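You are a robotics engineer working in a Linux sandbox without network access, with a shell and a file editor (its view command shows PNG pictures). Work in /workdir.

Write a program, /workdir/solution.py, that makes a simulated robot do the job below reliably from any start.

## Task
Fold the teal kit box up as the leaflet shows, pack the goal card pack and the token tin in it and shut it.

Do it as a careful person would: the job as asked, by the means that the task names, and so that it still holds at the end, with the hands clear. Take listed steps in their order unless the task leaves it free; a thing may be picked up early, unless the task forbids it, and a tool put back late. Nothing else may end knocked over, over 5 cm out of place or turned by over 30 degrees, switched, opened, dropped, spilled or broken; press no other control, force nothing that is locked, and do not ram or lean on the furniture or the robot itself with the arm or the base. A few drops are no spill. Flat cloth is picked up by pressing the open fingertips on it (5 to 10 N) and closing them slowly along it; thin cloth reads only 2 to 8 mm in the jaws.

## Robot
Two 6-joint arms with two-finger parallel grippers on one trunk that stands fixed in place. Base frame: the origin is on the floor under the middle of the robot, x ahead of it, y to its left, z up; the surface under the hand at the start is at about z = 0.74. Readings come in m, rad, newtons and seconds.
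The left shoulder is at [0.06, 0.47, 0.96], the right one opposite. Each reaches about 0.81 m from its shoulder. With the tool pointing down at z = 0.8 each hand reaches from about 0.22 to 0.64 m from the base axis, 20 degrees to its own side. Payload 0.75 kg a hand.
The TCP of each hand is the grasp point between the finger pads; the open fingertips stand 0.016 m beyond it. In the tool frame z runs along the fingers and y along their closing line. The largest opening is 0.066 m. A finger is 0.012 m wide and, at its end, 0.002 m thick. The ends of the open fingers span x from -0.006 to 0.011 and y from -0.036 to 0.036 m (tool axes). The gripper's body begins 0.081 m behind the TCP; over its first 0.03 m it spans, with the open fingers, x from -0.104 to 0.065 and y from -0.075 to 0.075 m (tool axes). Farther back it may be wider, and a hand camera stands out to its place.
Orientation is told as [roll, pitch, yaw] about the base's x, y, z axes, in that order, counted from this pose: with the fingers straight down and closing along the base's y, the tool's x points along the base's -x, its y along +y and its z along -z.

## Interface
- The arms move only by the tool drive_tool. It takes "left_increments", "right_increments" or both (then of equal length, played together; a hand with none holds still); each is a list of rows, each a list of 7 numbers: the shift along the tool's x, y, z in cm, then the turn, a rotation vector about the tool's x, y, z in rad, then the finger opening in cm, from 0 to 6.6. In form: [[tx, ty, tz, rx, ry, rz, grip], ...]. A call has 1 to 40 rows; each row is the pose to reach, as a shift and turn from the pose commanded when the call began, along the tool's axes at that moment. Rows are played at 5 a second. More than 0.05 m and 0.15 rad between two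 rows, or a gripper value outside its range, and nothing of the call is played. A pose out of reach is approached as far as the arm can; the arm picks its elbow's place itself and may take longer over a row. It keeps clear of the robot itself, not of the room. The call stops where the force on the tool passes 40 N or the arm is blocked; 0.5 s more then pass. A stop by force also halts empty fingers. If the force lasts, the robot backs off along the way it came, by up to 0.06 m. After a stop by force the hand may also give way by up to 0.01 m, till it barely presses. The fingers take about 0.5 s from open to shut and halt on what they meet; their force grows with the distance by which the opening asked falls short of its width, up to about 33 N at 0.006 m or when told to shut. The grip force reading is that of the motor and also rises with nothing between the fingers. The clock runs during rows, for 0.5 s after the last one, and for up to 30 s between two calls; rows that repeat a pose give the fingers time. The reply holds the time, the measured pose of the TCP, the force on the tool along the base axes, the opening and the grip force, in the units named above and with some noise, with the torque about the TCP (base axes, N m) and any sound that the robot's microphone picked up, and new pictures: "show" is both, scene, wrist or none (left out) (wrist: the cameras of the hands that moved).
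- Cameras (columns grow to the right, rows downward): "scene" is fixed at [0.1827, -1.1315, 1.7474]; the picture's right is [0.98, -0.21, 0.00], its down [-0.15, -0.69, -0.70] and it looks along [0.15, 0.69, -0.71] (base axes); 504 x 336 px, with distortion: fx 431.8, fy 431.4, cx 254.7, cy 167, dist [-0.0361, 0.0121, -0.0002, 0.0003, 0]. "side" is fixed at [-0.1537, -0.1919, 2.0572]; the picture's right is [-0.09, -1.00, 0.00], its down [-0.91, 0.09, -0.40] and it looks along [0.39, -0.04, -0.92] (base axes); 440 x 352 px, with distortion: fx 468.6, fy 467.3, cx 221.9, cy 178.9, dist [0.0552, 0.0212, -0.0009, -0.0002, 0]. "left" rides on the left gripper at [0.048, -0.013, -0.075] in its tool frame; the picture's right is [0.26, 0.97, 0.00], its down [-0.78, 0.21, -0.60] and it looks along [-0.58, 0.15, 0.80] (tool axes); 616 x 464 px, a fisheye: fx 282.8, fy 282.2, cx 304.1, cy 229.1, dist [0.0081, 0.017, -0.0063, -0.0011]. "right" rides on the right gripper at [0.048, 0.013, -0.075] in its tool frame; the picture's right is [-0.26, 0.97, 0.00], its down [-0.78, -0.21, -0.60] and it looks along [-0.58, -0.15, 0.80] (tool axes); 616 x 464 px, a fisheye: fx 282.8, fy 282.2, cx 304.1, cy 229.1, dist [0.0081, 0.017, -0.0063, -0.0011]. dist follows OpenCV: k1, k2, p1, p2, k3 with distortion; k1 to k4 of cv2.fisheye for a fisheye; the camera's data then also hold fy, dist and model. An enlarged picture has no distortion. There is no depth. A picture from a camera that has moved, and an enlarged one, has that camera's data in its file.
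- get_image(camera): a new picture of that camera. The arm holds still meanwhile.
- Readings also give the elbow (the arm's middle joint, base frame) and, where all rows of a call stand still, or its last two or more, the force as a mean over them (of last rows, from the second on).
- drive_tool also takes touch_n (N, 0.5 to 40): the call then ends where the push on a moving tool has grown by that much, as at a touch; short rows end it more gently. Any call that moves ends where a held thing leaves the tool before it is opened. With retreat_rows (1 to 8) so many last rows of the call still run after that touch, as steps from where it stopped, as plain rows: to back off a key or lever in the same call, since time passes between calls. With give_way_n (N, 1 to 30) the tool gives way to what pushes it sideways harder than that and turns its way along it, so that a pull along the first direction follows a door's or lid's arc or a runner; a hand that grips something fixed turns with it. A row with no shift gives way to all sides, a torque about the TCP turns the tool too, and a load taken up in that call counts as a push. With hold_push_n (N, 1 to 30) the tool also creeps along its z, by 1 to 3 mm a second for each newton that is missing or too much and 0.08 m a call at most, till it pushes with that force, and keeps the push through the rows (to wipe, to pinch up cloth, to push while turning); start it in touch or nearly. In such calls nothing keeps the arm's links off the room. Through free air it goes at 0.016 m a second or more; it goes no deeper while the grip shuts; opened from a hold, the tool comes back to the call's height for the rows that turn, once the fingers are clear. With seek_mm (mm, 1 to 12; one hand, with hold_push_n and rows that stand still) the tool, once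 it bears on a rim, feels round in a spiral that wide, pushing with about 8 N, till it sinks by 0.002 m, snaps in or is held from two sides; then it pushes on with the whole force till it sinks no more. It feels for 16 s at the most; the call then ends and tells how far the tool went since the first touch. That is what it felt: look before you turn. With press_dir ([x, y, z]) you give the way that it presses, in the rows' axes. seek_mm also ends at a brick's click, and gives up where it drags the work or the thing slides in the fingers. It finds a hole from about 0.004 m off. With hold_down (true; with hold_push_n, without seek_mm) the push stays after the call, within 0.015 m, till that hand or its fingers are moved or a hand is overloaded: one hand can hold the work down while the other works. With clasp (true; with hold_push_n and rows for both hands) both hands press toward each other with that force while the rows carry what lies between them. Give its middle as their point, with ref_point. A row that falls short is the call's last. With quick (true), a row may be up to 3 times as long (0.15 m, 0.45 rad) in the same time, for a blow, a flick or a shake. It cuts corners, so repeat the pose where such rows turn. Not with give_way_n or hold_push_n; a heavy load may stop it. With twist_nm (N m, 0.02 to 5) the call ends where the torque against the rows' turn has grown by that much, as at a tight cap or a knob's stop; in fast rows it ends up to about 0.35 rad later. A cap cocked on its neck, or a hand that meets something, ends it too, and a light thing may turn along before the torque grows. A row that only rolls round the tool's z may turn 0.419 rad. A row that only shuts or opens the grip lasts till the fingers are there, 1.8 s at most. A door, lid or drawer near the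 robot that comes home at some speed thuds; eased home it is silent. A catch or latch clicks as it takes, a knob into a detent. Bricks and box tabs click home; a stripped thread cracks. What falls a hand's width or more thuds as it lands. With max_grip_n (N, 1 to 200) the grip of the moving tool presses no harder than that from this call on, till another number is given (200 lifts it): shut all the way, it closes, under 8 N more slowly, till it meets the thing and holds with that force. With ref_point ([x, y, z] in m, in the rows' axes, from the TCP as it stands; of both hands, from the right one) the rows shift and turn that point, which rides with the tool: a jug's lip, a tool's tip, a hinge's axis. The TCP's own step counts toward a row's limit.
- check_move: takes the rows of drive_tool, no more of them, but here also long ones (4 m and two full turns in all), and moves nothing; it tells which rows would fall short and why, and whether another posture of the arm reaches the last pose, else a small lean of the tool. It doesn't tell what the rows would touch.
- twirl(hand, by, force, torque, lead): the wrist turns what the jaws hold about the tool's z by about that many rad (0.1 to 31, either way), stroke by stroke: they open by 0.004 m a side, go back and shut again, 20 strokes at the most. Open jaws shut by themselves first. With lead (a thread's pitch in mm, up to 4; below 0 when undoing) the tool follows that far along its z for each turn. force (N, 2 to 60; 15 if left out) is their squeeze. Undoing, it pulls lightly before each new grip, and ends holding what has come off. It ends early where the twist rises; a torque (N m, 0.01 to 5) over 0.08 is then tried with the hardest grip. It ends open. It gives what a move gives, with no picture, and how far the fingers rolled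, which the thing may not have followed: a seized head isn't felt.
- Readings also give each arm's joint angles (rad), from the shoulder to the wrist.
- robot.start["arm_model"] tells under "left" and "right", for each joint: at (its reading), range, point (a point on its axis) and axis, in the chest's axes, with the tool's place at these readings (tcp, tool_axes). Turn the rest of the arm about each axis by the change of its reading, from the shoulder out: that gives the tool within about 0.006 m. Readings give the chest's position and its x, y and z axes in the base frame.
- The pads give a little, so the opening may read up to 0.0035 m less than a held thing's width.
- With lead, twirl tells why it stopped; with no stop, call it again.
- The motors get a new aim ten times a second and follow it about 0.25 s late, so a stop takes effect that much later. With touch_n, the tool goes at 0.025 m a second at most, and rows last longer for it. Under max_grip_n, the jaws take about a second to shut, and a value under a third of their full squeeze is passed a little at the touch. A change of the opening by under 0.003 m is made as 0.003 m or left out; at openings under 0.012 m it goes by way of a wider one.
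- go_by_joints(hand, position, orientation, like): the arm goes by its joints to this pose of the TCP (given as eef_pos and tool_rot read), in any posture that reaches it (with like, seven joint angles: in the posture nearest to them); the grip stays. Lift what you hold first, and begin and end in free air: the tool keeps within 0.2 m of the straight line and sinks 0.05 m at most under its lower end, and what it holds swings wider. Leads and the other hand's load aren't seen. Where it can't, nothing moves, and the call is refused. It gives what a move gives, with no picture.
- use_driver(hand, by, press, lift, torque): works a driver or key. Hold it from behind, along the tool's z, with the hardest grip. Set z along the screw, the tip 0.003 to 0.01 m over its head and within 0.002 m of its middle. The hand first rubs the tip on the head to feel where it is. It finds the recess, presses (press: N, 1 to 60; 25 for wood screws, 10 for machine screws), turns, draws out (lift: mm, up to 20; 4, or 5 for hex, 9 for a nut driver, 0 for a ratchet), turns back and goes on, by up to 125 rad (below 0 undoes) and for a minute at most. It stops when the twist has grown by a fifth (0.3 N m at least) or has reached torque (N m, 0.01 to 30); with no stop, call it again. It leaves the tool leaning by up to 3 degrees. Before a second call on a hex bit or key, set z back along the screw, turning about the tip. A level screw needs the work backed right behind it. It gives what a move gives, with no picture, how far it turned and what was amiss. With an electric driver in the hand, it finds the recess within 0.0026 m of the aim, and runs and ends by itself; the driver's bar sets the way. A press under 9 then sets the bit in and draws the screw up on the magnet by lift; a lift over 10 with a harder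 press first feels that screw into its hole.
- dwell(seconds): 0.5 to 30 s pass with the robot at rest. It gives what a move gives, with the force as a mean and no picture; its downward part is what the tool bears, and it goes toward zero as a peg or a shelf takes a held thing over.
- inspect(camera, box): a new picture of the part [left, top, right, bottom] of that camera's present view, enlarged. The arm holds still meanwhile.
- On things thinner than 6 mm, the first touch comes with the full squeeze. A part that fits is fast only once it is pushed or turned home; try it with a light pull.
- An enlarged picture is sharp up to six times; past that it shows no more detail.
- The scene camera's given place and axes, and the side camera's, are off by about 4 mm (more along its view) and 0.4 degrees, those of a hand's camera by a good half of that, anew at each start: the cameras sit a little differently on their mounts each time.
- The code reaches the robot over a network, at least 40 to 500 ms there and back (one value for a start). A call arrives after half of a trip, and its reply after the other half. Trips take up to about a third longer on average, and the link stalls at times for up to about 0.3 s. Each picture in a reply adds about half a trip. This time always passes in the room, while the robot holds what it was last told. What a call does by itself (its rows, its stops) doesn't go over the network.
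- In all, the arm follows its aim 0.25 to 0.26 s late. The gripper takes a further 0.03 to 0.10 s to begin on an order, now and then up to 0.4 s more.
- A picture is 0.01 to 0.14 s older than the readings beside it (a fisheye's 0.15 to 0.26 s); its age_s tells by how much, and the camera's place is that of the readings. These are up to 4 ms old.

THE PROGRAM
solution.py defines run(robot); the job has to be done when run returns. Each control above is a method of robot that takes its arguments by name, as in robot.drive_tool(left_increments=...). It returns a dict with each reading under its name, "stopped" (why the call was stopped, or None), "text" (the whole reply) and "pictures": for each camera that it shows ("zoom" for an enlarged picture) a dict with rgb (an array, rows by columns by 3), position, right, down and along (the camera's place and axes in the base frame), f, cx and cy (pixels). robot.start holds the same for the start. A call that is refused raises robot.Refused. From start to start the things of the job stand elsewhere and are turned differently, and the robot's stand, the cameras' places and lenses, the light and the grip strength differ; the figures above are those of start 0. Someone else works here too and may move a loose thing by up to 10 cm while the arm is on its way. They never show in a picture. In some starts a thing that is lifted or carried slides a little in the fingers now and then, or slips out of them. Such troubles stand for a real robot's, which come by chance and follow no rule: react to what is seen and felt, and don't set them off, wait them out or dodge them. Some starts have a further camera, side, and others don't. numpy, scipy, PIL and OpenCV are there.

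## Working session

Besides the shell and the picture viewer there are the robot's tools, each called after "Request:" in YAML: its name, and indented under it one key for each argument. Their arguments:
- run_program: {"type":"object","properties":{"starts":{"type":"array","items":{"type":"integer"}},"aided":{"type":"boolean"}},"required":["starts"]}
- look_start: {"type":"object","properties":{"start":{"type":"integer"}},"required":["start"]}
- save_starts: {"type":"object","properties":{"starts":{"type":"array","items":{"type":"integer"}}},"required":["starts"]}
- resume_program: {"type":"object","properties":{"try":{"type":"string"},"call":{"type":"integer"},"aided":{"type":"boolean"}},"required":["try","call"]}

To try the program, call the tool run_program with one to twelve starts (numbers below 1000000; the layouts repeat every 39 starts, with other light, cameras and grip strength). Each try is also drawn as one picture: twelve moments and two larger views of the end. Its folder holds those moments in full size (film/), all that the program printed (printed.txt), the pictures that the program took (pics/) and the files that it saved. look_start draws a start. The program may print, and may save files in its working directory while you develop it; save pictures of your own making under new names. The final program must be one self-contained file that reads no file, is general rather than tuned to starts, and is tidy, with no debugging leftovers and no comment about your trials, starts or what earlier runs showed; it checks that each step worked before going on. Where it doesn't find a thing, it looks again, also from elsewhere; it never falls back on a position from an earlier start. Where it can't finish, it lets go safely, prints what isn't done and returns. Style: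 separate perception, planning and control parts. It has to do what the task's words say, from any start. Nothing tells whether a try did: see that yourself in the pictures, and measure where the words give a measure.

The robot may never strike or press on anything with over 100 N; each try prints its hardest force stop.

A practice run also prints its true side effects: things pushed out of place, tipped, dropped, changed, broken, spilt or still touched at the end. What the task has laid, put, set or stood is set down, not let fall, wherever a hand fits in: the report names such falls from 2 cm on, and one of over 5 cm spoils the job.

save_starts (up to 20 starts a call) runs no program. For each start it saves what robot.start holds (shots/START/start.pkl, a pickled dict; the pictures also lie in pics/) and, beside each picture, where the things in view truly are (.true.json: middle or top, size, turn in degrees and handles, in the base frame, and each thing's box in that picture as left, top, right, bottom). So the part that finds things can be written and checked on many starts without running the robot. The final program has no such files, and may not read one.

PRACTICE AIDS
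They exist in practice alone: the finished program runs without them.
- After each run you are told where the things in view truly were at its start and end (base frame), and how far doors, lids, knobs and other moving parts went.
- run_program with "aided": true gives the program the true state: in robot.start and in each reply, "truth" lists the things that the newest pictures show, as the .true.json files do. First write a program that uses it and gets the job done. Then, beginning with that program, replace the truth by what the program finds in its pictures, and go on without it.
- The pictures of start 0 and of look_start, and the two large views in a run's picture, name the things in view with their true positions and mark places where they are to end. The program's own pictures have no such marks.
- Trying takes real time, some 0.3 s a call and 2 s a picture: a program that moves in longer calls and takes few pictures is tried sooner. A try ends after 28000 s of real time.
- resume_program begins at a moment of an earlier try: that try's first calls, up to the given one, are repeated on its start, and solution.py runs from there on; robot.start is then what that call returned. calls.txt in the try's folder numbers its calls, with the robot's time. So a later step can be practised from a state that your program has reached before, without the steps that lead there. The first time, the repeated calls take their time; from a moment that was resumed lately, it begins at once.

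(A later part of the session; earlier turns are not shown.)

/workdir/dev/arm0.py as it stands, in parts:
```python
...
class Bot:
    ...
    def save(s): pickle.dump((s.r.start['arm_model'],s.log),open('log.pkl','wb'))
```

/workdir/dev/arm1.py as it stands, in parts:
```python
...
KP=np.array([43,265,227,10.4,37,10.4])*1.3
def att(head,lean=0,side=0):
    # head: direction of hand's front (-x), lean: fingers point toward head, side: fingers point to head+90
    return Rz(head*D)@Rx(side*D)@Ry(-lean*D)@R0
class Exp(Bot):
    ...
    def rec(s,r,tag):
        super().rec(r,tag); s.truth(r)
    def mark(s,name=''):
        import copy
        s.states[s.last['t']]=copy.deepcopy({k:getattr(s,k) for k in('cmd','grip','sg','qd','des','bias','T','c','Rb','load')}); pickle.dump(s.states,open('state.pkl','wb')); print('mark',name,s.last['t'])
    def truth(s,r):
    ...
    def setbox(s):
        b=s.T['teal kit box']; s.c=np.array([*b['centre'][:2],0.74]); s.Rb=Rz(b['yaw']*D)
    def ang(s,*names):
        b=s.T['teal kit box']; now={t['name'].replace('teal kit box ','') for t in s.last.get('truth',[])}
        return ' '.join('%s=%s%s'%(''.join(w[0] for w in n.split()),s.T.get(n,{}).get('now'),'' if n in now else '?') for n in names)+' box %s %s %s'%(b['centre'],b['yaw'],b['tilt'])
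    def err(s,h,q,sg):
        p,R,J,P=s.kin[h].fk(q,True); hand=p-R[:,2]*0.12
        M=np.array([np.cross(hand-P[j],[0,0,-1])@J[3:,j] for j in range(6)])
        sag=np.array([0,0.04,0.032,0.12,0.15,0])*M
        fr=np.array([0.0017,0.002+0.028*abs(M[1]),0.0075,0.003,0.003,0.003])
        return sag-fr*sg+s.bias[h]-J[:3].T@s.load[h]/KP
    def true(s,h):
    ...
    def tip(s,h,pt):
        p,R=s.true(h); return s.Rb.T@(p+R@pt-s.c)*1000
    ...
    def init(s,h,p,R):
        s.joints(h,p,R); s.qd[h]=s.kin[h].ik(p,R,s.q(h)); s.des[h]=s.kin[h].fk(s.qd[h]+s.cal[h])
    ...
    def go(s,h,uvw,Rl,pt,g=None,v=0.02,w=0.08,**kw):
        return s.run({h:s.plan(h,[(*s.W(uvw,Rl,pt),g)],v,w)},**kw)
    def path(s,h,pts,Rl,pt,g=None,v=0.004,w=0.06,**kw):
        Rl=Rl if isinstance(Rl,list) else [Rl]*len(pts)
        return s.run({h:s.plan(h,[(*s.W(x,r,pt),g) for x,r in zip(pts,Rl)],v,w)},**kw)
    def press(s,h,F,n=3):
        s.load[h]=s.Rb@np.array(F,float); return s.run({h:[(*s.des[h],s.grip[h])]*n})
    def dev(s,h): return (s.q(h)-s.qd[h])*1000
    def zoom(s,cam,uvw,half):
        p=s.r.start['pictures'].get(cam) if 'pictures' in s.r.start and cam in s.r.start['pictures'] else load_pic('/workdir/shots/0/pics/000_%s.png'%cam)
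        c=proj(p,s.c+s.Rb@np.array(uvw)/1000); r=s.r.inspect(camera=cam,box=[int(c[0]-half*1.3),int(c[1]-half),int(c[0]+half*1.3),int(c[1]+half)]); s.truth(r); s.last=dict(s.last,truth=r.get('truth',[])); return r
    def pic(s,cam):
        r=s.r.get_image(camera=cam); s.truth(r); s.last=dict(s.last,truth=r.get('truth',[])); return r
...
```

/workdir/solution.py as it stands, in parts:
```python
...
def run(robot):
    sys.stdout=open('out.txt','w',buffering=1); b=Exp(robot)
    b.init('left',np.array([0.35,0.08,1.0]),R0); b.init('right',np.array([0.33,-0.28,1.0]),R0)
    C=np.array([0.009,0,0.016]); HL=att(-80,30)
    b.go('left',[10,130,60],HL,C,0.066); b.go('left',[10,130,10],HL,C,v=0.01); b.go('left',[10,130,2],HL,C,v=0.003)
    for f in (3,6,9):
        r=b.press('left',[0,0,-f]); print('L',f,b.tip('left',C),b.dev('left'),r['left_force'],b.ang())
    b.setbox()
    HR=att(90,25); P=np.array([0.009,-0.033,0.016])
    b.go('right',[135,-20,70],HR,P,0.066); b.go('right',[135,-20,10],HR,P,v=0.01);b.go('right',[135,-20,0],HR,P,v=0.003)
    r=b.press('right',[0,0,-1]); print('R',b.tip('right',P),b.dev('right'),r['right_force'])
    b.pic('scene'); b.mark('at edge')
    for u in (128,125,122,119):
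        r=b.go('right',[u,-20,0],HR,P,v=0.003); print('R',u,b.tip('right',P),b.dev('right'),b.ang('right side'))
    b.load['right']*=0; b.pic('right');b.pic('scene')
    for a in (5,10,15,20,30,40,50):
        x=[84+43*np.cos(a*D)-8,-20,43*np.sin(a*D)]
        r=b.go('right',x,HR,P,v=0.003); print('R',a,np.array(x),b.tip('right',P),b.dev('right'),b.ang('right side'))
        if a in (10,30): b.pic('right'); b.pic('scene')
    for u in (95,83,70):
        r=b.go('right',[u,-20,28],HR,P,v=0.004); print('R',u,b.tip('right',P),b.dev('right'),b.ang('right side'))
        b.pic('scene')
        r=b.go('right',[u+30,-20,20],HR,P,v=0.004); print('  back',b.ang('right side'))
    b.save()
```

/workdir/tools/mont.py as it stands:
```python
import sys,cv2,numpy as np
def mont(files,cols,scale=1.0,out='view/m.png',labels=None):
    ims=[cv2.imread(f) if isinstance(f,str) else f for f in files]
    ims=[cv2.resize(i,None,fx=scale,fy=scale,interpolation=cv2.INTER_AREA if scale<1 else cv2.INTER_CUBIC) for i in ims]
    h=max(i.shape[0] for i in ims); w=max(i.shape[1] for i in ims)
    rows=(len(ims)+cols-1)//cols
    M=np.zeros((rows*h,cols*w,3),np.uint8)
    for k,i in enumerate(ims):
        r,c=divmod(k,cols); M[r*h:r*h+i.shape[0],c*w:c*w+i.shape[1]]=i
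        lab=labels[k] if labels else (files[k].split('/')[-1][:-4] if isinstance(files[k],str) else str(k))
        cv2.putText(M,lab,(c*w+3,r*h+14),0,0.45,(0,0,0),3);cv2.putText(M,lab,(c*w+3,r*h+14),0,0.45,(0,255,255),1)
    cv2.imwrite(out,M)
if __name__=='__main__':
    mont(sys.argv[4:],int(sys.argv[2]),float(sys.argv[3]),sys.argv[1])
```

```bash
cd /workdir; cat $(ls -d runs/* | tail -1)/out.txt
```

```text
L 3 [ 10.6 131.9   1.9] [-2.8 -2.3  5.1  1.6 -2.5 -4.8] [-3.6, 3.4, 8.3]  box [0.326, -0.106, 0.742] -3.0 0
L 6 [ 10.7 131.9   1.9] [-2.8 -2.3  5.1  1.6 -2.5 -6.8] [0.6, -0.8, 11.0]  box [0.326, -0.106, 0.742] -3.0 0
L 9 [  9.6 132.1   0.6] [-0.8 -0.3  5.1 -5.4 -2.5  0.2] [-1.5, 0.8, 13.0]  box [0.326, -0.106, 0.742] -3.0 0
R [133.8 -21.5  -0. ] [-2.1 -2.8  5.3  4.1  2.6  1.7] [-0.1, -2.0, 7.6]
mark at edge 21.7
R 128 [131.2 -21.4   1.8] [-7.  -1.5 -4.   1.2  3.8  0.3] rs=0.0 box [0.326, -0.106, 0.742] -3.0 0
R 125 [129.2 -22.2   0.9] [-9.3  0.7 -4.1  3.   1.3 -2.3] rs=0.0 box [0.326, -0.106, 0.742] -3.0 0
R 122 [126.1 -22.5   1.4] [-9.7 -1.1 -3.2 -0.3  2.7 -4.9] rs=-0.0 box [0.326, -0.106, 0.742] -3.0 0
R 119 [122.7 -22.4   1.1] [-9.1 -1.  -2.1  0.4  2.2 -6.4] rs=-0.0 box [0.326, -0.106, 0.742] -3.0 0
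R 5 [118.8 -20.    3.7] [119.4 -20.3   3.1] [-1.3  1.3  1.5  5.4 -4.  -9.1] rs=-0.0 box [0.326, -0.106, 0.742] -3.0 0
R 10 [118.3 -20.    7.5] [118.9 -20.9   6.4] [-2.1  2.1  1.2  2.8 -2.5 -6.3] rs=-0.0 box [0.326, -0.106, 0.742] -3.0 0
R 15 [117.5 -20.   11.1] [117.6 -20.7   9.7] [-1.3  2.2  2.8  5.4 -4.4 -9.2] rs=-0.0 box [0.326, -0.106, 0.742] -3.0 0
R 20 [116.4 -20.   14.7] [116.4 -20.5  14.3] [-0.9 -0.4  3.4  4.3 -3.5 -7.7] rs=-0.0 box [0.326, -0.106, 0.742] -3.0 0
R 30 [113.2 -20.   21.5] [113.8 -21.2  20.9] [-2.7  0.1  2.9  2.2 -2.6 -9.6] rs=-0.0 box [0.326, -0.106, 0.742] -3.0 0
R 40 [108.9 -20.   27.6] [108.7 -20.2  27.3] [-0.2 -0.   1.9  2.5 -1.4 -4.8] rs=-0.0 box [0.326, -0.106, 0.742] -3.0 0
R 50 [103.6 -20.   32.9] [104.2 -21.2  32.5] [-3.4  0.5  1.   2.1  1.  -5.2] rs=0.0 box [0.326, -0.106, 0.742] -3.0 0
R 95 [ 95.8 -21.4  27.8] [-3.1 -0.3  1.  -1.7  0.3  0.1] rs=0.0 box [0.326, -0.106, 0.742] -3.0 0
  back rs=0.0 box [0.326, -0.106, 0.742] -3.0 0
R 83 [ 84.1 -21.   27.8] [-1.9  0.6 -0.7 -4.5 -0.8  5.9] rs=0.0 box [0.326, -0.106, 0.742] -3.0 0
  back rs=0.0 box [0.326, -0.106, 0.742] -3.0 0
R 70 [ 70.1 -19.3  28. ] [ 2.8  0.3 -0.2 -4.5 -4.3  1.4] rs=0.0 box [0.326, -0.106, 0.742] -3.0 0
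  back rs=0.0 box [0.326, -0.106, 0.742] -3.0 0
```

```bash
cd /workdir; sed -i 's/HR=att(90,25);/HR=att(90,20,15);/; s/for f in (3,6,9):/for f in (7,):/' solution.py; cat > /workdir/tools/last.sh <<'E'
#!/bin/bash
d=$(ls -d /workdir/runs/* | tail -1); cat $d/out.txt; tail -5 $d/printed.txt
E
chmod +x tools/last.sh
```

```text
(no output)
```

Request:
run_program:
  starts: [0]
  aided: true

```text
start 0: the program ran to its end; ended at 45 s after 37 calls; force stops 0; side effects: kit box lid is still touched; picture: runs/007_start0/film.png
truly, at the start (base frame, m): teal kit box middle [0.326, -0.105, 0.741], turned -3.0 degrees; goal card pack middle [0.554, -0.119, 0.749], turned -78.0 degrees; teal kit box inside top [0.326, -0.103, 0.743], turned -3.0 degrees; token tin middle [0.527, 0.025, 0.749], turned -111.0 degrees; teal kit box inner wall middle [0.319, -0.247, 0.741], turned to 0.0 degrees (shut 90.0, open 0.0); teal kit box wall top middle [0.32, -0.223, 0.741], turned to -0.0 degrees (shut 90.0, open 0.0); teal kit box front wall middle [0.321, -0.198, 0.741], turned to -0.0 degrees (shut 90.0, open 0.0); teal kit box right front ear middle [0.426, -0.206, 0.741], turned to -0.0 degrees (shut 90.0, open 0.0); teal kit box lid middle [0.336, 0.076, 0.741], turned to 0.0 degrees (shut 90.0, open 0.0); teal kit box back wall middle [0.331, -0.012, 0.741], turned to -0.0 degrees (shut 90.0, open 0.0); teal kit box left front ear middle [0.216, -0.194, 0.741], turned to -0.0 degrees (shut 90.0, open 0.0); teal kit box right lid wing middle [0.432, 0.074, 0.741], turned to 0.0 degrees (shut 90.0, open 0.0); box leaflet middle [0.529, -0.475, 0.873], turned -90.0 degrees; teal kit box right back ear middle [0.436, -0.018, 0.741], turned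 to 0.0 degrees (shut 90.0, open 0.0); teal kit box lid flap middle [0.34, 0.159, 0.741], turned to 0.0 degrees (shut 90.0, open 0.0); teal kit box left lid wing middle [0.241, 0.084, 0.741], turned to 0.0 degrees (shut 90.0, open 0.0)
truly, at the end (base frame, m): teal kit box middle [0.313, -0.108, 0.742], turned -8.0 degrees; goal card pack middle [0.554, -0.119, 0.749], turned -78.0 degrees; teal kit box inside top [0.313, -0.106, 0.743], turned -8.0 degrees; token tin middle [0.527, 0.025, 0.749], turned -111.0 degrees; teal kit box back wall middle [0.325, -0.015, 0.742], turned to -0.6 degrees (shut 90.0, open 0.0); teal kit box right side middle [0.417, -0.122, 0.742], turned to 1.1 degrees (shut 90.0, open 0.0); teal kit box lid middle [0.336, 0.072, 0.741], turned to 0.5 degrees (shut 90.0, open 0.0); teal kit box right front ear middle [0.405, -0.216, 0.742], turned to -0.1 degrees (shut 90.0, open 0.0); teal kit box right lid wing middle [0.431, 0.062, 0.742], turned to 0.0 degrees (shut 90.0, open 0.0); teal kit box right back ear middle [0.429, -0.03, 0.743], turned to 0.9 degrees (shut 90.0, open 0.0); teal kit box left lid wing middle [0.242, 0.087, 0.742], turned to 0.1 degrees (shut 90.0, open 0.0); teal kit box left back ear middle [0.22, -0.002, 0.742], turned to 0.9 degrees (shut 90.0, open 0.0); teal kit box front wall middle [0.3, -0.2, 0.742], turned to -0.1 degrees (shut 90.0, open 0.0); teal kit box lid flap middle [0.347, 0.155, 0.741], turned to 0.0 degrees (shut 90.0, open 0.0); teal kit box wall top middle [0.297, -0.225, 0.742], turned to 0.1 degrees (shut 90.0, open 0.0); teal kit box inner wall middle [0.294, -0.249, 0.742], turned to 0.1 degrees (shut 90.0, open 0.0)
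truly, parts that move: teal kit box inner wall turns from 90 (shut) to 0 (open) degrees: 0 at the start, 0 to 0.1 on the way, 0.1 at the end; teal kit box wall top turns from 90 (shut) to 0 (open) degrees: -0 at the start, -0 to 0.1 on the way, 0.1 at the end; teal kit box front wall turns from 90 (shut) to 0 (open) degrees: -0 at the start, -0.1 to -0 on the way, -0.1 at the end; teal kit box right front ear turns from 90 (shut) to 0 (open) degrees: -0 at the start, -0.1 to -0 on the way, -0.1 at the end; teal kit box lid turns from 90 (shut) to 0 (open) degrees: 0 at the start, 0 to 10.6 on the way, 0.5 at the end; teal kit box back wall turns from 90 (shut) to 0 (open) degrees: -0 at the start, -0.6 to 3.9 on the way, -0.6 at the end; teal kit box left front ear turns from 90 (shut) to 0 (open) degrees: -0 at the start, -0 to -0 on the way, -0 at the end; teal kit box right lid wing turns from 90 (shut) to 0 (open) degrees: 0 at the start, 0 to 0 on the way, 0 at the end
```

```bash
cd /workdir; tools/last.sh
```

```text
L 7 [  9.2 131.8   0.7] [-0.8 -0.3  5.1 -0.4 -0.5 -6.8] [0.1, -1.0, 9.6]  box [0.326, -0.105, 0.742] -3.0 0
R [133.4 -21.7  -1.7] [-2.  -0.6  8.9  5.7 -3.3 -0.7] [-3.8, -2.0, 6.2]
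mark at edge 19.1
R 128 [128.5 -22.7  -1.5] [-5.4  3.1 -0.5 -1.1  5.5 -2.6] rs=0.0 box [0.326, -0.105, 0.742] -3.0 0
R 125 [127.3 -22.8  -1.2] [-7.1  5.6 -7.1 -4.   8.  -1.3] rs=0.0 box [0.326, -0.105, 0.742] -3.0 0
R 122 [126.8 -23.1   0.2] [-9.7  2.1 -5.5 -4.   1.5 -6. ] rs=0.0 box [0.326, -0.105, 0.742] -3.0 0
R 119 [125.7 -24.4  -0.1] [-13.4   4.5  -9.8  -7.    3.9  -4.8] rs=0.0 box [0.325, -0.105, 0.743] -4.0 1
R 5 [118.8 -20.    3.7] [125.  -24.4   4.3] [-13.7   0.8  -3.9  -2.5  -0.2  -5.4] rs=0.3 box [0.324, -0.105, 0.746] -4.0 2
R 10 [118.3 -20.    7.5] [124.8 -24.5   7.4] [-12.3   1.7  -4.4  -7.3  -2.4  -1.9] rs=0.7 box [0.324, -0.105, 0.748] -4.0 4
R 15 [117.5 -20.   11.1] [124.6 -24.5  11.7] [-13.3   0.   -3.1  -5.5  -4.9  -4.2] rs=1.1 box [0.324, -0.105, 0.752] -4.0 5
R 20 [116.4 -20.   14.7] [124.4 -24.   15.6] [-14.7   0.9  -5.   -2.   -5.6  -8.4] rs=1.4 box [0.324, -0.105, 0.754] -4.0 7
R 30 [113.2 -20.   21.5] [121.9 -25.6  21.9] [-18.7   0.5  -2.3  -0.1  -6.4  -9.2] rs=2.1 box [0.321, -0.105, 0.759] -5.0 10
R 40 [108.9 -20.   27.6] [118.4 -27.2  27.6] [-22.2   1.2  -1.8  -1.4  -4.7 -11.3] rs=2.7 box [0.319, -0.104, 0.764] -6.0 12
R 50 [103.6 -20.   32.9] [114.9 -28.8  32.9] [-27.1   2.   -4.   -2.1  -2.5  -8.5] rs=3.5 box [0.316, -0.104, 0.767] -7.0 14
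R 95 [112.1 -32.8  28.9] [-37.5  -0.1  -5.3 -10.6  -7.4  -3.4] rs=3.5 box [0.313, -0.105, 0.764] -7.0 13
  back rs=1.1 box [0.313, -0.108, 0.742] -8.0 0
R 83 [ 83.8 -20.9  27.8] [-3.   0.9 -0.6  1.2  1.2  1. ] rs=1.1 box [0.313, -0.108, 0.742] -8.0 0
  back rs=1.1 box [0.313, -0.108, 0.742] -8.0 0
R 70 [ 70.4 -20.4  26.8] [-0.7  3.7 -2.7 -2.4  1.3 -0.1] rs=1.1 box [0.313, -0.108, 0.742] -8.0 0
  back rs=1.1 box [0.313, -0.108, 0.742] -8.0 0
```

```bash
cd /workdir; cat > solution.py <<'E'
import sys,os; sys.path.insert(0,'/workdir/dev')
from arm1 import *
def run(robot):
    sys.stdout=open('out.txt','w',buffering=1); b=Exp(robot)
    b.init('left',np.array([0.35,0.08,1.0]),R0); b.init('right',np.array([0.33,-0.28,1.0]),R0)
    C=np.array([0.009,0,0.016]); HL=att(-80,40); H=[-10,25]
    b.go('left',H+[60],HL,C,0.03); b.go('left',H+[10],HL,C,v=0.01); b.go('left',H+[2],HL,C,v=0.003)
    r=b.press('left',[0,0,-10]); print('L',b.tip('left',C),b.dev('left'),r['left_force'],b.ang())
    b.setbox()
    HR=att(90,35,15); P=np.array([0.009,-0.015,0.016]); V=-35
    b.go('right',[135,V,70],HR,P,0.03); b.go('right',[135,V,10],HR,P,v=0.01);b.go('right',[135,V,0],HR,P,v=0.003)
    r=b.press('right',[0,0,-1]); print('R',b.tip('right',P),b.dev('right'),r['right_force'])
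    b.pic('scene'); b.mark('at edge')
    r=b.go('right',[119,V,0],HR,P,v=0.003); print('R',b.tip('right',P),b.dev('right'),b.ang('right side'))
    b.load['right']*=0
    for a in (10,20,30,40,50):
        x=[84+43*np.cos(a*D)-8,V,43*np.sin(a*D)]
        r=b.go('right',x,HR,P,v=0.003); print('R',a,np.array(x),b.tip('right',P),b.dev('right'),b.ang('right side'))
        if a in (30,): b.pic('right'); b.zoom('scene',[40,0,60],50)
    for u in (90,78,66,54):
        r=b.go('right',[u,V,27],HR,P,v=0.004); print('R',u,b.tip('right',P),b.dev('right'),b.ang('right side'))
        b.zoom('scene',[40,0,60],50)
        r=b.go('right',[u+35,V,22],HR,P,v=0.004); print('  back',b.ang('right side'))
        r=robot.dwell(seconds=5); b.rec(r,'w'); print('  5s',b.ang('right side'))
    b.save()
E
```

```text
(no output)
```

Request:
run_program:
  starts: [0]
  aided: true

```text
start 0: the program ran to its end; ended at 70 s after 35 calls; force stops 0; side effects: kit box is still touched; picture: runs/008_start0/film.png
truly, at the start (base frame, m): teal kit box middle [0.326, -0.105, 0.741], turned -3.0 degrees; goal card pack middle [0.554, -0.119, 0.749], turned -78.0 degrees; teal kit box inside top [0.326, -0.103, 0.743], turned -3.0 degrees; token tin middle [0.527, 0.025, 0.749], turned -111.0 degrees; teal kit box inner wall middle [0.319, -0.247, 0.741], turned to 0.0 degrees (shut 90.0, open 0.0); teal kit box wall top middle [0.32, -0.223, 0.741], turned to -0.0 degrees (shut 90.0, open 0.0); teal kit box front wall middle [0.321, -0.198, 0.741], turned to -0.0 degrees (shut 90.0, open 0.0); teal kit box right front ear middle [0.426, -0.206, 0.741], turned to -0.0 degrees (shut 90.0, open 0.0); teal kit box lid middle [0.336, 0.076, 0.741], turned to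 0.0 degrees (shut 90.0, open 0.0); teal kit box back wall middle [0.331, -0.012, 0.741], turned to -0.0 degrees (shut 90.0, open 0.0); teal kit box left front ear middle [0.216, -0.194, 0.741], turned to -0.0 degrees (shut 90.0, open 0.0); teal kit box right lid wing middle [0.432, 0.074, 0.741], turned to 0.0 degrees (shut 90.0, open 0.0); box leaflet middle [0.529, -0.475, 0.873], turned -90.0 degrees; teal kit box right back ear middle [0.436, -0.018, 0.741], turned to 0.0 degrees (shut 90.0, open 0.0); teal kit box lid flap middle [0.34, 0.159, 0.741], turned to 0.0 degrees (shut 90.0, open 0.0); teal kit box left lid wing middle [0.241, 0.084, 0.741], turned to 0.0 degrees (shut 90.0, open 0.0)
truly, at the end (base frame, m): teal kit box middle [0.325, -0.106, 0.741], turned -4.0 degrees; goal card pack middle [0.554, -0.119, 0.749], turned -78.0 degrees; teal kit box inside top [0.325, -0.104, 0.743], turned -4.0 degrees; token tin middle [0.527, 0.025, 0.749], turned -111.0 degrees; teal kit box right side middle [0.43, -0.114, 0.742], turned to 0.3 degrees (shut 90.0, open 0.0); teal kit box back wall middle [0.331, -0.013, 0.742], turned to 0.0 degrees (shut 90.0, open 0.0); teal kit box right front ear middle [0.423, -0.209, 0.742], turned to -0.0 degrees (shut 90.0, open 0.0); teal kit box left side middle [0.219, -0.098, 0.742], turned to 0.0 degrees (shut 90.0, open 0.0); teal kit box front wall middle [0.318, -0.199, 0.742], turned to 0.0 degrees (shut 90.0, open 0.0); teal kit box left back ear middle [0.226, -0.006, 0.742], turned to 0.0 degrees (shut 90.0, open 0.0); teal kit box wall top middle [0.316, -0.224, 0.742], turned to -0.0 degrees (shut 90.0, open 0.0); teal kit box right back ear middle [0.436, -0.021, 0.742], turned to 0.0 degrees (shut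 90.0, open 0.0); teal kit box inner wall middle [0.314, -0.248, 0.742], turned to -0.0 degrees (shut 90.0, open 0.0); teal kit box lid middle [0.338, 0.075, 0.742], turned to -0.0 degrees (shut 90.0, open 0.0); teal kit box left front ear middle [0.213, -0.194, 0.742], turned to 0.0 degrees (shut 90.0, open 0.0); teal kit box left lid wing middle [0.243, 0.084, 0.742], turned to -0.0 degrees (shut 90.0, open 0.0)
truly, parts that move: teal kit box inner wall turns from 90 (shut) to 0 (open) degrees: 0 at the start, 0 to 0 on the way, -0 at the end; teal kit box wall top turns from 90 (shut) to 0 (open) degrees: -0 at the start, -0 to -0 on the way, -0 at the end; teal kit box front wall turns from 90 (shut) to 0 (open) degrees: -0 at the start, -0 to -0 on the way, 0 at the end; teal kit box right front ear turns from 90 (shut) to 0 (open) degrees: -0 at the start, -0 to -0 on the way, -0 at the end; teal kit box lid turns from 90 (shut) to 0 (open) degrees: 0 at the start, 0 to 0 on the way, -0 at the end; teal kit box back wall turns from 90 (shut) to 0 (open) degrees: -0 at the start, -0 to -0 on the way, 0 at the end; teal kit box left front ear turns from 90 (shut) to 0 (open) degrees: -0 at the start, -0 to -0 on the way, 0 at the end; teal kit box right lid wing turns from 90 (shut) to 0 (open) degrees: 0 at the start, 0 to 0 on the way, 0 at the end
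```

```bash
cd /workdir; tools/last.sh; d=$(ls -d runs/* | tail -1); python3 tools/mont.py view/m.png 3 0.9 $(ls $d/pics/*.png | tail -6)
```

```text
L [-9.6 25.1  0.5] [ -0.2   3.4  -0.9   5.5  -2.  -20.6] [-1.5, 0.9, 10.0]  box [0.326, -0.105, 0.741] -3.0 0
R [136.7 -35.3  -1.7] [-0.7  4.1 -2.4  0.2 -6.6 -1.6] [-6.6, -3.1, 4.4]
mark at edge 19.4
R [125.8 -39.2  -0.4] [-12.5   2.   -3.5  -0.1  -7.6  -7.3] rs=1.0 box [0.326, -0.105, 0.741] -3.0 0
R 10 [118.3 -35.    7.5] [118.9 -36.    7.4] [-2.2  1.  -2.4 -3.9  3.6  4. ] rs=0.3 box [0.324, -0.106, 0.741] -4.0 0
R 20 [116.4 -35.   14.7] [115.8 -35.   13.6] [ 0.7  3.8 -4.2 -5.2  4.5  2.8] rs=0.3 box [0.324, -0.106, 0.741] -4.0 0
R 30 [113.2 -35.   21.5] [112.9 -35.2  20.1] [ 0.2  5.  -5.5 -6.1  5.1  5. ] rs=0.3 box [0.324, -0.106, 0.741] -4.0 0
R 40 [108.9 -35.   27.6] [107.5 -35.2  26.9] [ 1.4  1.8 -2.  -6.6  5.6  5.8] rs=0.3 box [0.324, -0.106, 0.741] -4.0 0
R 50 [103.6 -35.   32.9] [102.8 -35.8  31.5] [ 0.4  1.7  1.1 -3.6 -0.1  3.3] rs=0.3 box [0.324, -0.106, 0.741] -4.0 0
R 90 [ 89.8 -34.8  26.2] [ 1.3  2.7 -3.2 -4.2  1.  11.6] rs=0.3 box [0.325, -0.106, 0.741] -4.0 0
  back rs=0.3 box [0.325, -0.106, 0.741] -4.0 0
  5s rs=0.3 box [0.325, -0.106, 0.741] -4.0 0
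R 78 [ 77.8 -34.7  26.2] [-0.6  2.2  1.3  7.4 -1.  -4.6] rs=0.3 box [0.325, -0.106, 0.741] -4.0 0
  back rs=0.3 box [0.325, -0.106, 0.741] -4.0 0
  5s rs=0.3 box [0.325, -0.106, 0.741] -4.0 0
R 66 [ 65.4 -35.8  25.5] [-1.2  2.   4.4  5.7 -2.6 -9.7] rs=0.3 box [0.325, -0.106, 0.741] -4.0 0
  back rs=0.3 box [0.325, -0.106, 0.741] -4.0 0
  5s rs=0.3 box [0.325, -0.106, 0.741] -4.0 0
R 54 [ 54.7 -35.   26.2] [ 0.5  3.  -4.2 -5.3 -0.8  7.5] rs=0.3 box [0.325, -0.106, 0.741] -4.0 0
  back rs=0.3 box [0.325, -0.106, 0.741] -4.0 0
  5s rs=0.3 box [0.325, -0.106, 0.741] -4.0 0
```

View /workdir/view/m.png

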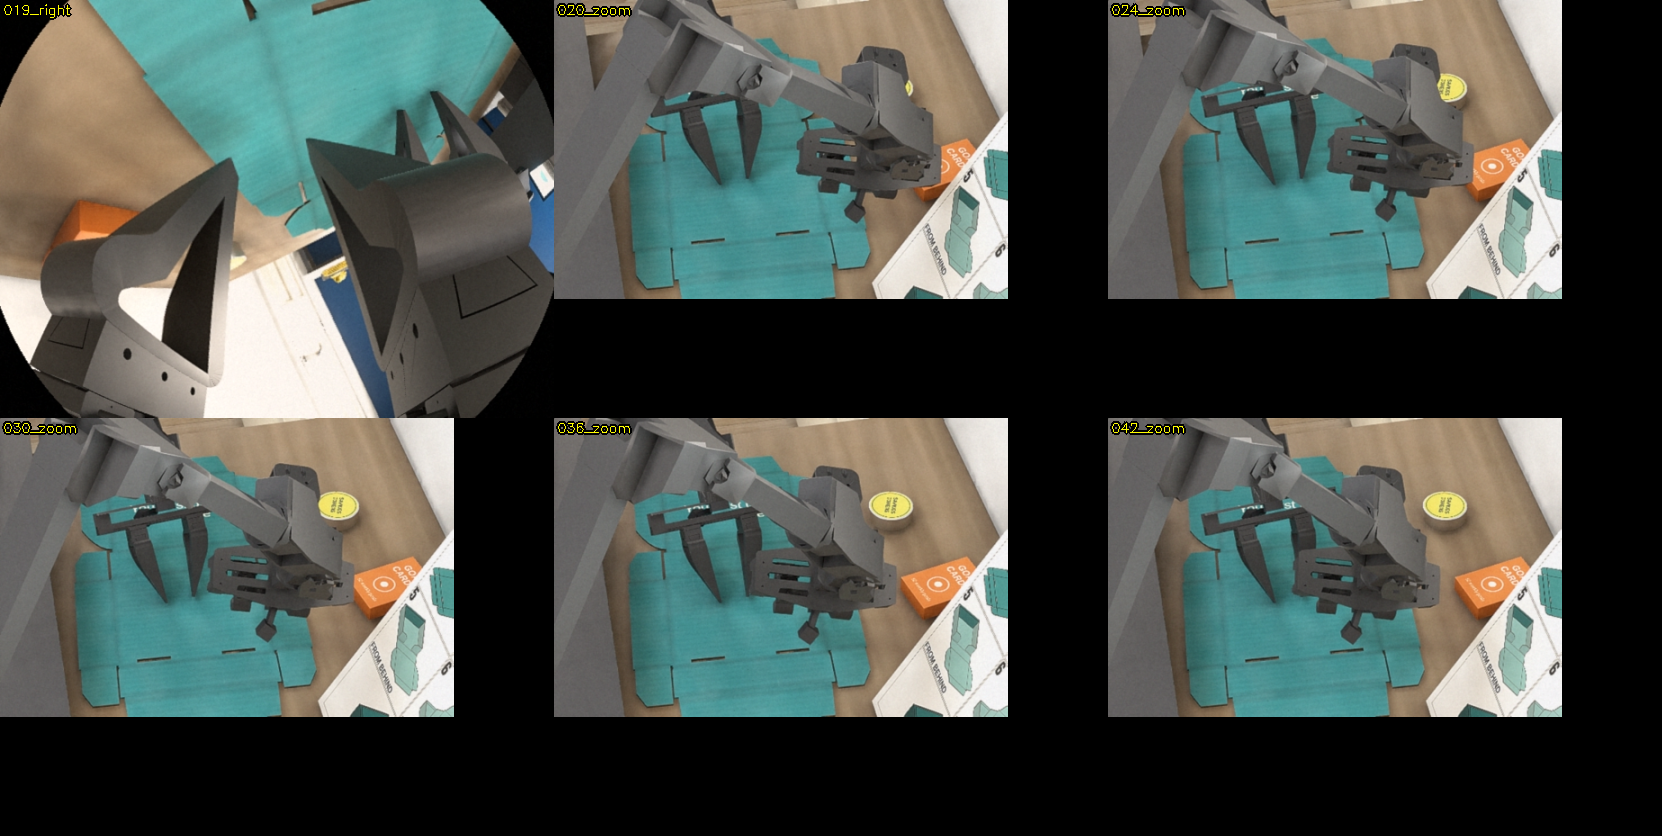

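```bash
cd /workdir; cat > solution.py <<'E'
import sys,os; sys.path.insert(0,'/workdir/dev')
from arm1 import *
def run(robot):
    sys.stdout=open('out.txt','w',buffering=1); b=Exp(robot)
    b.init('left',np.array([0.35,0.08,1.0]),R0); b.init('right',np.array([0.33,-0.28,1.0]),R0)
    C=np.array([0.009,0,0.016]); HL=att(-80,40); H=[-10,25]
    b.go('left',H+[60],HL,C,0.05); b.go('left',H+[10],HL,C,v=0.01); b.go('left',H+[2],HL,C,v=0.003)
    r=b.press('left',[0,0,-14]); print('L',b.tip('left',C),b.dev('left'),r['left_force'],b.ang())
    b.setbox()
    HR=att(90,15,30); P=np.array([0.009,-0.033,0.016]); V=-40
    b.go('right',[135,V,70],HR,P,0.066); b.go('right',[135,V,10],HR,P,v=0.01);b.go('right',[135,V,0],HR,P,v=0.003)
    r=b.press('right',[0,0,-1]); print('R',b.tip('right',P),b.dev('right'),r['right_force'])
    b.pic('scene'); b.mark('at edge')
    r=b.go('right',[124,V,0],HR,P,v=0.003); print('R',b.tip('right',P),b.dev('right'),b.ang('right side'))
    for f in (2,4):
        r=b.press('right',[-f,0,-1]); print('R',f,b.tip('right',P),b.dev('right'),b.ang('right side'))
    b.load['right'][2]=0
    for a in (3,6,10,20,30,40,50):
        x=[84+43*np.cos(a*D)-3,V,43*np.sin(a*D)]
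        r=b.go('right',x,HR,P,v=0.003); print('R',a,np.array(x),b.tip('right',P),b.dev('right'),b.ang('right side'))
        if a in (30,): b.pic('right'); b.pic('left')
    for u in (90,78,66,54):
        r=b.go('right',[u,V,27],HR,P,v=0.004); print('R',u,b.tip('right',P),b.dev('right'),b.ang('right side'))
        b.pic('left')
        r=b.go('right',[u+55,V,22],HR,P,v=0.006); print('  back',b.tip('right',P),b.ang('right side'))
        r=robot.dwell(seconds=5); b.rec(r,'w'); print('  5s',b.ang('right side'))
    b.save()
E
```

```text
(no output)
```

Request:
run_program:
  starts: [0]
  aided: true

```text
start 0: the program ran to its end; ended at 77 s after 39 calls; force stops 0; side effects: kit box is still touched; picture: runs/009_start0/film.png
truly, at the start (base frame, m): teal kit box middle [0.326, -0.105, 0.741], turned -3.0 degrees; goal card pack middle [0.554, -0.119, 0.749], turned -78.0 degrees; teal kit box inside top [0.326, -0.103, 0.743], turned -3.0 degrees; token tin middle [0.527, 0.025, 0.749], turned -111.0 degrees; teal kit box inner wall middle [0.319, -0.247, 0.741], turned to 0.0 degrees (shut 90.0, open 0.0); teal kit box wall top middle [0.32, -0.223, 0.741], turned to -0.0 degrees (shut 90.0, open 0.0); teal kit box front wall middle [0.321, -0.198, 0.741], turned to -0.0 degrees (shut 90.0, open 0.0); teal kit box right front ear middle [0.426, -0.206, 0.741], turned to -0.0 degrees (shut 90.0, open 0.0); teal kit box lid middle [0.336, 0.076, 0.741], turned to 0.0 degrees (shut 90.0, open 0.0); teal kit box back wall middle [0.331, -0.012, 0.741], turned to -0.0 degrees (shut 90.0, open 0.0); teal kit box left front ear middle [0.216, -0.194, 0.741], turned to -0.0 degrees (shut 90.0, open 0.0); teal kit box right lid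 wing middle [0.432, 0.074, 0.741], turned to 0.0 degrees (shut 90.0, open 0.0); box leaflet middle [0.529, -0.475, 0.873], turned -90.0 degrees; teal kit box right back ear middle [0.436, -0.018, 0.741], turned to 0.0 degrees (shut 90.0, open 0.0); teal kit box lid flap middle [0.34, 0.159, 0.741], turned to 0.0 degrees (shut 90.0, open 0.0); teal kit box left lid wing middle [0.241, 0.084, 0.741], turned to 0.0 degrees (shut 90.0, open 0.0)
truly, at the end (base frame, m): teal kit box middle [0.325, -0.105, 0.741], turned -4.0 degrees; goal card pack middle [0.554, -0.119, 0.749], turned -78.0 degrees; teal kit box inside top [0.325, -0.104, 0.743], turned -4.0 degrees; token tin middle [0.527, 0.025, 0.749], turned -111.0 degrees; teal kit box right side middle [0.43, -0.112, 0.742], turned to 0.2 degrees (shut 90.0, open 0.0); teal kit box back wall middle [0.331, -0.012, 0.742], turned to 0.0 degrees (shut 90.0, open 0.0); teal kit box right front ear middle [0.424, -0.207, 0.742], turned to -0.0 degrees (shut 90.0, open 0.0); teal kit box left side middle [0.219, -0.099, 0.742], turned to 0.0 degrees (shut 90.0, open 0.0); teal kit box left back ear middle [0.226, -0.006, 0.742], turned to 0.0 degrees (shut 90.0, open 0.0); teal kit box front wall middle [0.319, -0.198, 0.742], turned to 0.0 degrees (shut 90.0, open 0.0); teal kit box right back ear middle [0.436, -0.02, 0.742], turned to 0.0 degrees (shut 90.0, open 0.0); teal kit box wall top middle [0.317, -0.223, 0.742], turned to -0.0 degrees (shut 90.0, open 0.0); teal kit box inner wall middle [0.316, -0.248, 0.742], turned to -0.0 degrees (shut 90.0, open 0.0); teal kit box lid middle [0.337, 0.075, 0.742], turned to -0.0 degrees (shut 90.0, open 0.0); teal kit box left front ear middle [0.213, -0.194, 0.742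], turned to 0.0 degrees (shut 90.0, open 0.0); teal kit box left lid wing middle [0.241, 0.084, 0.742], turned to 0.0 degrees (shut 90.0, open 0.0)
truly, parts that move: teal kit box inner wall turns from 90 (shut) to 0 (open) degrees: 0 at the start, 0 to 0 on the way, -0 at the end; teal kit box wall top turns from 90 (shut) to 0 (open) degrees: -0 at the start, -0 to -0 on the way, -0 at the end; teal kit box front wall turns from 90 (shut) to 0 (open) degrees: -0 at the start, -0 to -0 on the way, 0 at the end; teal kit box right front ear turns from 90 (shut) to 0 (open) degrees: -0 at the start, -0 to -0 on the way, -0 at the end; teal kit box lid turns from 90 (shut) to 0 (open) degrees: 0 at the start, 0 to 0 on the way, -0 at the end; teal kit box back wall turns from 90 (shut) to 0 (open) degrees: -0 at the start, -0 to -0 on the way, 0 at the end; teal kit box left front ear turns from 90 (shut) to 0 (open) degrees: -0 at the start, -0 to -0 on the way, 0 at the end; teal kit box right lid wing turns from 90 (shut) to 0 (open) degrees: 0 at the start, 0 to 0 on the way, 0 at the end
```

```bash
cd /workdir; tools/last.sh; d=$(ls -d runs/* | tail -1); python3 tools/mont.py view/m.png 3 0.7 $(ls $d/pics/*.png | tail -6)
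```

```text
L [-8.3 26.1  0.3] [-2.2  3.4 -1.9 -8.5 -2.  -3.6] [-1.1, 0.0, 13.3]  box [0.326, -0.105, 0.741] -3.0 0
R [135.1 -39.5  -1.2] [-0.2  3.3 -1.4  2.5 -1.8 -3.1] [-8.6, -5.0, 4.4]
mark at edge 19.7
R [127.3 -43.8  -1. ] [-8.3 -2.4  6.8 -3.5 -9.  -6.6] rs=0.0 box [0.326, -0.105, 0.741] -3.0 0
R 2 [127.1 -43.8  -0.9] [-8.3 -2.4  6.8 -3.5 -8.  -7.6] rs=0.4 box [0.326, -0.105, 0.741] -3.0 0
R 4 [125.8 -44.1  -0.5] [-8.3 -2.4  6.8 -1.5 -2.  -4.6] rs=1.0 box [0.326, -0.105, 0.741] -3.0 0
R 3 [123.9 -40.    2.3] [109.  -31.4   3.8] [24.6 -0.8  4.9 12.8 22.8 -4.5] rs=0.2 box [0.325, -0.105, 0.741] -4.0 0
R 6 [123.8 -40.    4.5] [106.2 -29.9   4.2] [29.5  4.2  3.3 15.1 24.9 -3.4] rs=0.2 box [0.325, -0.105, 0.741] -4.0 0
R 10 [123.3 -40.    7.5] [105.7 -29.9   6.7] [29.   4.2  5.3 17.3 21.5  1.3] rs=0.2 box [0.325, -0.105, 0.741] -4.0 0
R 20 [121.4 -40.   14.7] [105.9 -29.6  14.4] [27.   7.8 -3.8 17.3 25.   3.1] rs=0.2 box [0.325, -0.105, 0.741] -4.0 0
R 30 [118.2 -40.   21.5] [103.9 -30.8  20.8] [23.8  8.6 -4.2 17.5 24.3  2.8] rs=0.2 box [0.325, -0.105, 0.741] -4.0 0
R 40 [113.9 -40.   27.6] [ 99.2 -30.2  26.7] [25.2  9.  -3.9 17.9 23.5  0.5] rs=0.2 box [0.325, -0.105, 0.741] -4.0 0
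R 50 [108.6 -40.   32.9] [ 94.  -30.3  33.1] [24.6  2.2  4.9 20.6 15.4  0.2] rs=0.2 box [0.325, -0.105, 0.741] -4.0 0
R 90 [ 76.5 -32.5  26. ] [21.   3.6  6.8 19.5 13.  -3.9] rs=0.2 box [0.325, -0.105, 0.741] -4.0 0
  back [131.4 -28.   22.4] rs=0.2 box [0.325, -0.105, 0.741] -4.0 0
  5s rs=0.2 box [0.325, -0.105, 0.741] -4.0 0
R 78 [ 64.3 -30.9  27.4] [25.   4.  -0.4 17.4 17.6 -1. ] rs=0.2 box [0.325, -0.105, 0.741] -4.0 0
  back [119.5 -28.5  21.9] rs=0.2 box [0.325, -0.105, 0.741] -4.0 0
  5s rs=0.2 box [0.325, -0.105, 0.741] -4.0 0
R 66 [ 52.1 -31.1  26.2] [26.5  8.1 -3.9 14.7 19.2  2.2] rs=0.2 box [0.325, -0.105, 0.741] -4.0 0
  back [106.7 -30.2  21. ] rs=0.2 box [0.325, -0.105, 0.741] -4.0 0
  5s rs=0.2 box [0.325, -0.105, 0.741] -4.0 0
R 54 [ 40.5 -31.8  27.1] [26.4  5.9 -3.8 12.4 19.7  5.9] rs=0.2 box [0.325, -0.105, 0.741] -4.0 0
  back [ 94.6 -29.   22.8] rs=0.2 box [0.325, -0.105, 0.741] -4.0 0
  5s rs=0.2 box [0.325, -0.105, 0.741] -4.0 0
```

View /workdir/view/m.png

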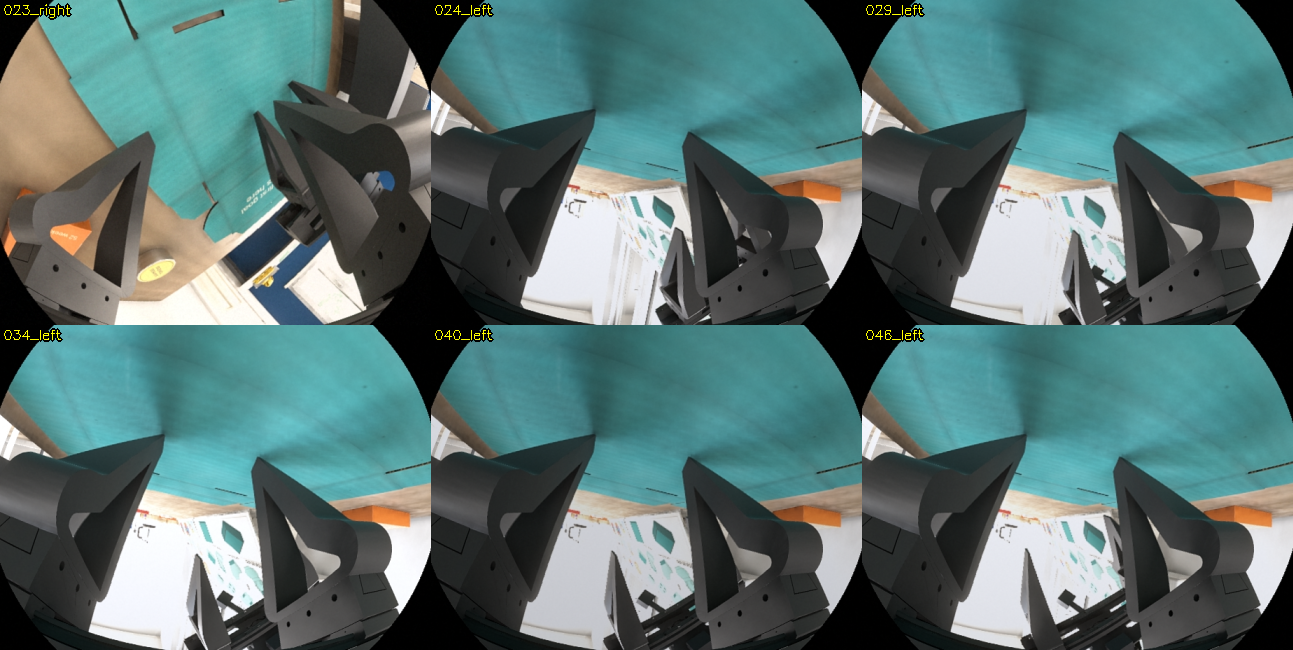

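```bash
cd /workdir; python3 - <<'E'
s=open('dev/arm1.py').read()
s=s.replace("-J[:3].T@s.load[h]/KP","-J.T@np.r_[s.load[h],np.cross(R@s.lpt[h],s.load[h])]/KP")
s=s.replace("s.T={}; ","s.T={}; s.lpt={h:np.array([0.003,0,0.016]) for h in s.kin}; ").replace("'Rb','load')","'Rb','load','lpt')")
s=s.replace("def press(s,h,F,n=3):\n","def press(s,h,F,n=3,pt=None):\n        if pt is not None: s.lpt[h]=np.array(pt)\n")
open('dev/arm1.py','w').write(s)
E
cat > solution.py <<'E'
import sys,os; sys.path.insert(0,'/workdir/dev')
from arm1 import *
def run(robot):
    sys.stdout=open('out.txt','w',buffering=1); b=Exp(robot); h='right'
    b.init('left',np.array([0.35,0.12,1.0]),R0); b.init('right',np.array([0.33,-0.28,1.0]),R0)
    b.go('left',[100,190,60],att(-90,30),np.zeros(3),0.066)
    def st(tag):
        w=b.last[h+'_width']; print(tag,'in',b.tip(h,[0.003,w/2,0.016]),'out',b.tip(h,[0.003,-w/2,0.016]),'w',w,b.last[h+'_finger_force'],b.dev(h),b.ang('right side'))
    I=np.array([0.003,0.033,0.016]); V=0; U=66
    b.go(h,[U,V,70],att(90,0,3),I,0.066); b.go(h,[U,V,10],att(90,0,3),I,v=0.01);b.go(h,[U,V,2],att(90,0,3),I,v=0.003); st('down')
    b.press(h,[0,0,-15],pt=[0.003,0.026,0.016]); st('press'); b.mark()
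    for w in (0.062,0.059):
        I=np.array([0.003,w/2,0.016]); b.go(h,[U,V,2],att(90,0,3),I,w); b.press(h,[0,0,-15]); st('grip')
    b.pic('left'); b.lpt[h]=I
    for s,w in ((1,0.059),(-2,0.059),(-6,0.059),(-10,0.0585),(-15,0.0575),(-20,0.056),(-26,0.054),(-32,0.051)):
        I=np.array([0.003,w/2,0.016]); b.go(h,[U,V,2],att(90,0,s),I,w,w=0.02); st('roll %d'%s)
        if s in (-10,-32): b.pic('left')
    I=np.array([0.003,0.033,0.016]); b.go(h,[U,V,2],att(90,0,s),I,0.066); st('open')
    b.go(h,[U,V,2],att(90,0,0),I,0.066); st('level'); b.pic('left')
    b.save()
E
```

```text
(no output)
```

Request:
run_program:
  starts: [0]
  aided: true

```text
start 0: the program ran to its end; ended at 36 s after 25 calls; force stops 0; side effects: kit box is still touched; picture: runs/010_start0/film.png
truly, at the start (base frame, m): teal kit box middle [0.326, -0.105, 0.741], turned -3.0 degrees; goal card pack middle [0.554, -0.119, 0.749], turned -78.0 degrees; teal kit box inside top [0.326, -0.103, 0.743], turned -3.0 degrees; token tin middle [0.527, 0.025, 0.749], turned -111.0 degrees; teal kit box inner wall middle [0.319, -0.247, 0.741], turned to 0.0 degrees (shut 90.0, open 0.0); teal kit box wall top middle [0.32, -0.223, 0.741], turned to -0.0 degrees (shut 90.0, open 0.0); teal kit box front wall middle [0.321, -0.198, 0.741], turned to -0.0 degrees (shut 90.0, open 0.0); teal kit box right front ear middle [0.426, -0.206, 0.741], turned to -0.0 degrees (shut 90.0, open 0.0); teal kit box lid middle [0.336, 0.076, 0.741], turned to 0.0 degrees (shut 90.0, open 0.0); teal kit box back wall middle [0.331, -0.012, 0.741], turned to -0.0 degrees (shut 90.0, open 0.0); teal kit box left front ear middle [0.216, -0.194, 0.741], turned to -0.0 degrees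 (shut 90.0, open 0.0); teal kit box right lid wing middle [0.432, 0.074, 0.741], turned to 0.0 degrees (shut 90.0, open 0.0); box leaflet middle [0.529, -0.475, 0.873], turned -90.0 degrees; teal kit box right back ear middle [0.436, -0.018, 0.741], turned to 0.0 degrees (shut 90.0, open 0.0); teal kit box lid flap middle [0.34, 0.159, 0.741], turned to 0.0 degrees (shut 90.0, open 0.0); teal kit box left lid wing middle [0.241, 0.084, 0.741], turned to 0.0 degrees (shut 90.0, open 0.0)
truly, at the end (base frame, m): teal kit box middle [0.321, -0.106, 0.741], turned -4.0 degrees; goal card pack middle [0.554, -0.119, 0.749], turned -78.0 degrees; teal kit box inside top [0.321, -0.104, 0.743], turned -4.0 degrees; token tin middle [0.527, 0.025, 0.749], turned -111.0 degrees; teal kit box right side middle [0.426, -0.113, 0.742], turned to 0.8 degrees (shut 90.0, open 0.0); teal kit box right lid wing middle [0.428, 0.072, 0.742], turned to 0.0 degrees (shut 90.0, open 0.0); teal kit box right back ear middle [0.432, -0.02, 0.742], turned to 0.0 degrees (shut 90.0, open 0.0); teal kit box right front ear middle [0.42, -0.208, 0.742], turned to 0.0 degrees (shut 90.0, open 0.0); teal kit box lid middle [0.332, 0.075, 0.742], turned to -0.0 degrees (shut 90.0, open 0.0); teal kit box back wall middle [0.327, -0.013, 0.741], turned to 0.0 degrees (shut 90.0, open 0.0); teal kit box lid flap middle [0.337, 0.158, 0.742], turned to 0.0 degrees (shut 90.0, open 0.0); teal kit box front wall middle [0.315, -0.199, 0.742], turned to 0.1 degrees (shut 90.0, open 0.0); teal kit box wall top middle [0.313, -0.224, 0.742], turned to 0.0 degrees (shut 90.0, open 0.0); teal kit box inner wall middle [0.312, -0.249, 0.742], turned to 0.0 degrees (shut 90.0, open 0.0); teal kit box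 left side middle [0.215, -0.1, 0.742], turned to 0.0 degrees (shut 90.0, open 0.0); teal kit box left lid wing middle [0.237, 0.083, 0.742], turned to 0.0 degrees (shut 90.0, open 0.0)
truly, parts that move: teal kit box inner wall turns from 90 (shut) to 0 (open) degrees: 0 at the start, 0 to 0 on the way, 0 at the end; teal kit box wall top turns from 90 (shut) to 0 (open) degrees: -0 at the start, -0 to -0 on the way, 0 at the end; teal kit box front wall turns from 90 (shut) to 0 (open) degrees: -0 at the start, -0 to 0.1 on the way, 0.1 at the end; teal kit box right front ear turns from 90 (shut) to 0 (open) degrees: -0 at the start, -0 to -0 on the way, 0 at the end; teal kit box lid turns from 90 (shut) to 0 (open) degrees: 0 at the start, 0 to 0 on the way, -0 at the end; teal kit box back wall turns from 90 (shut) to 0 (open) degrees: -0 at the start, -0 to -0 on the way, 0 at the end; teal kit box left front ear turns from 90 (shut) to 0 (open) degrees: -0 at the start, -0 to -0 on the way, -0 at the end; teal kit box right lid wing turns from 90 (shut) to 0 (open) degrees: 0 at the start, 0 to 0 on the way, 0 at the end
```

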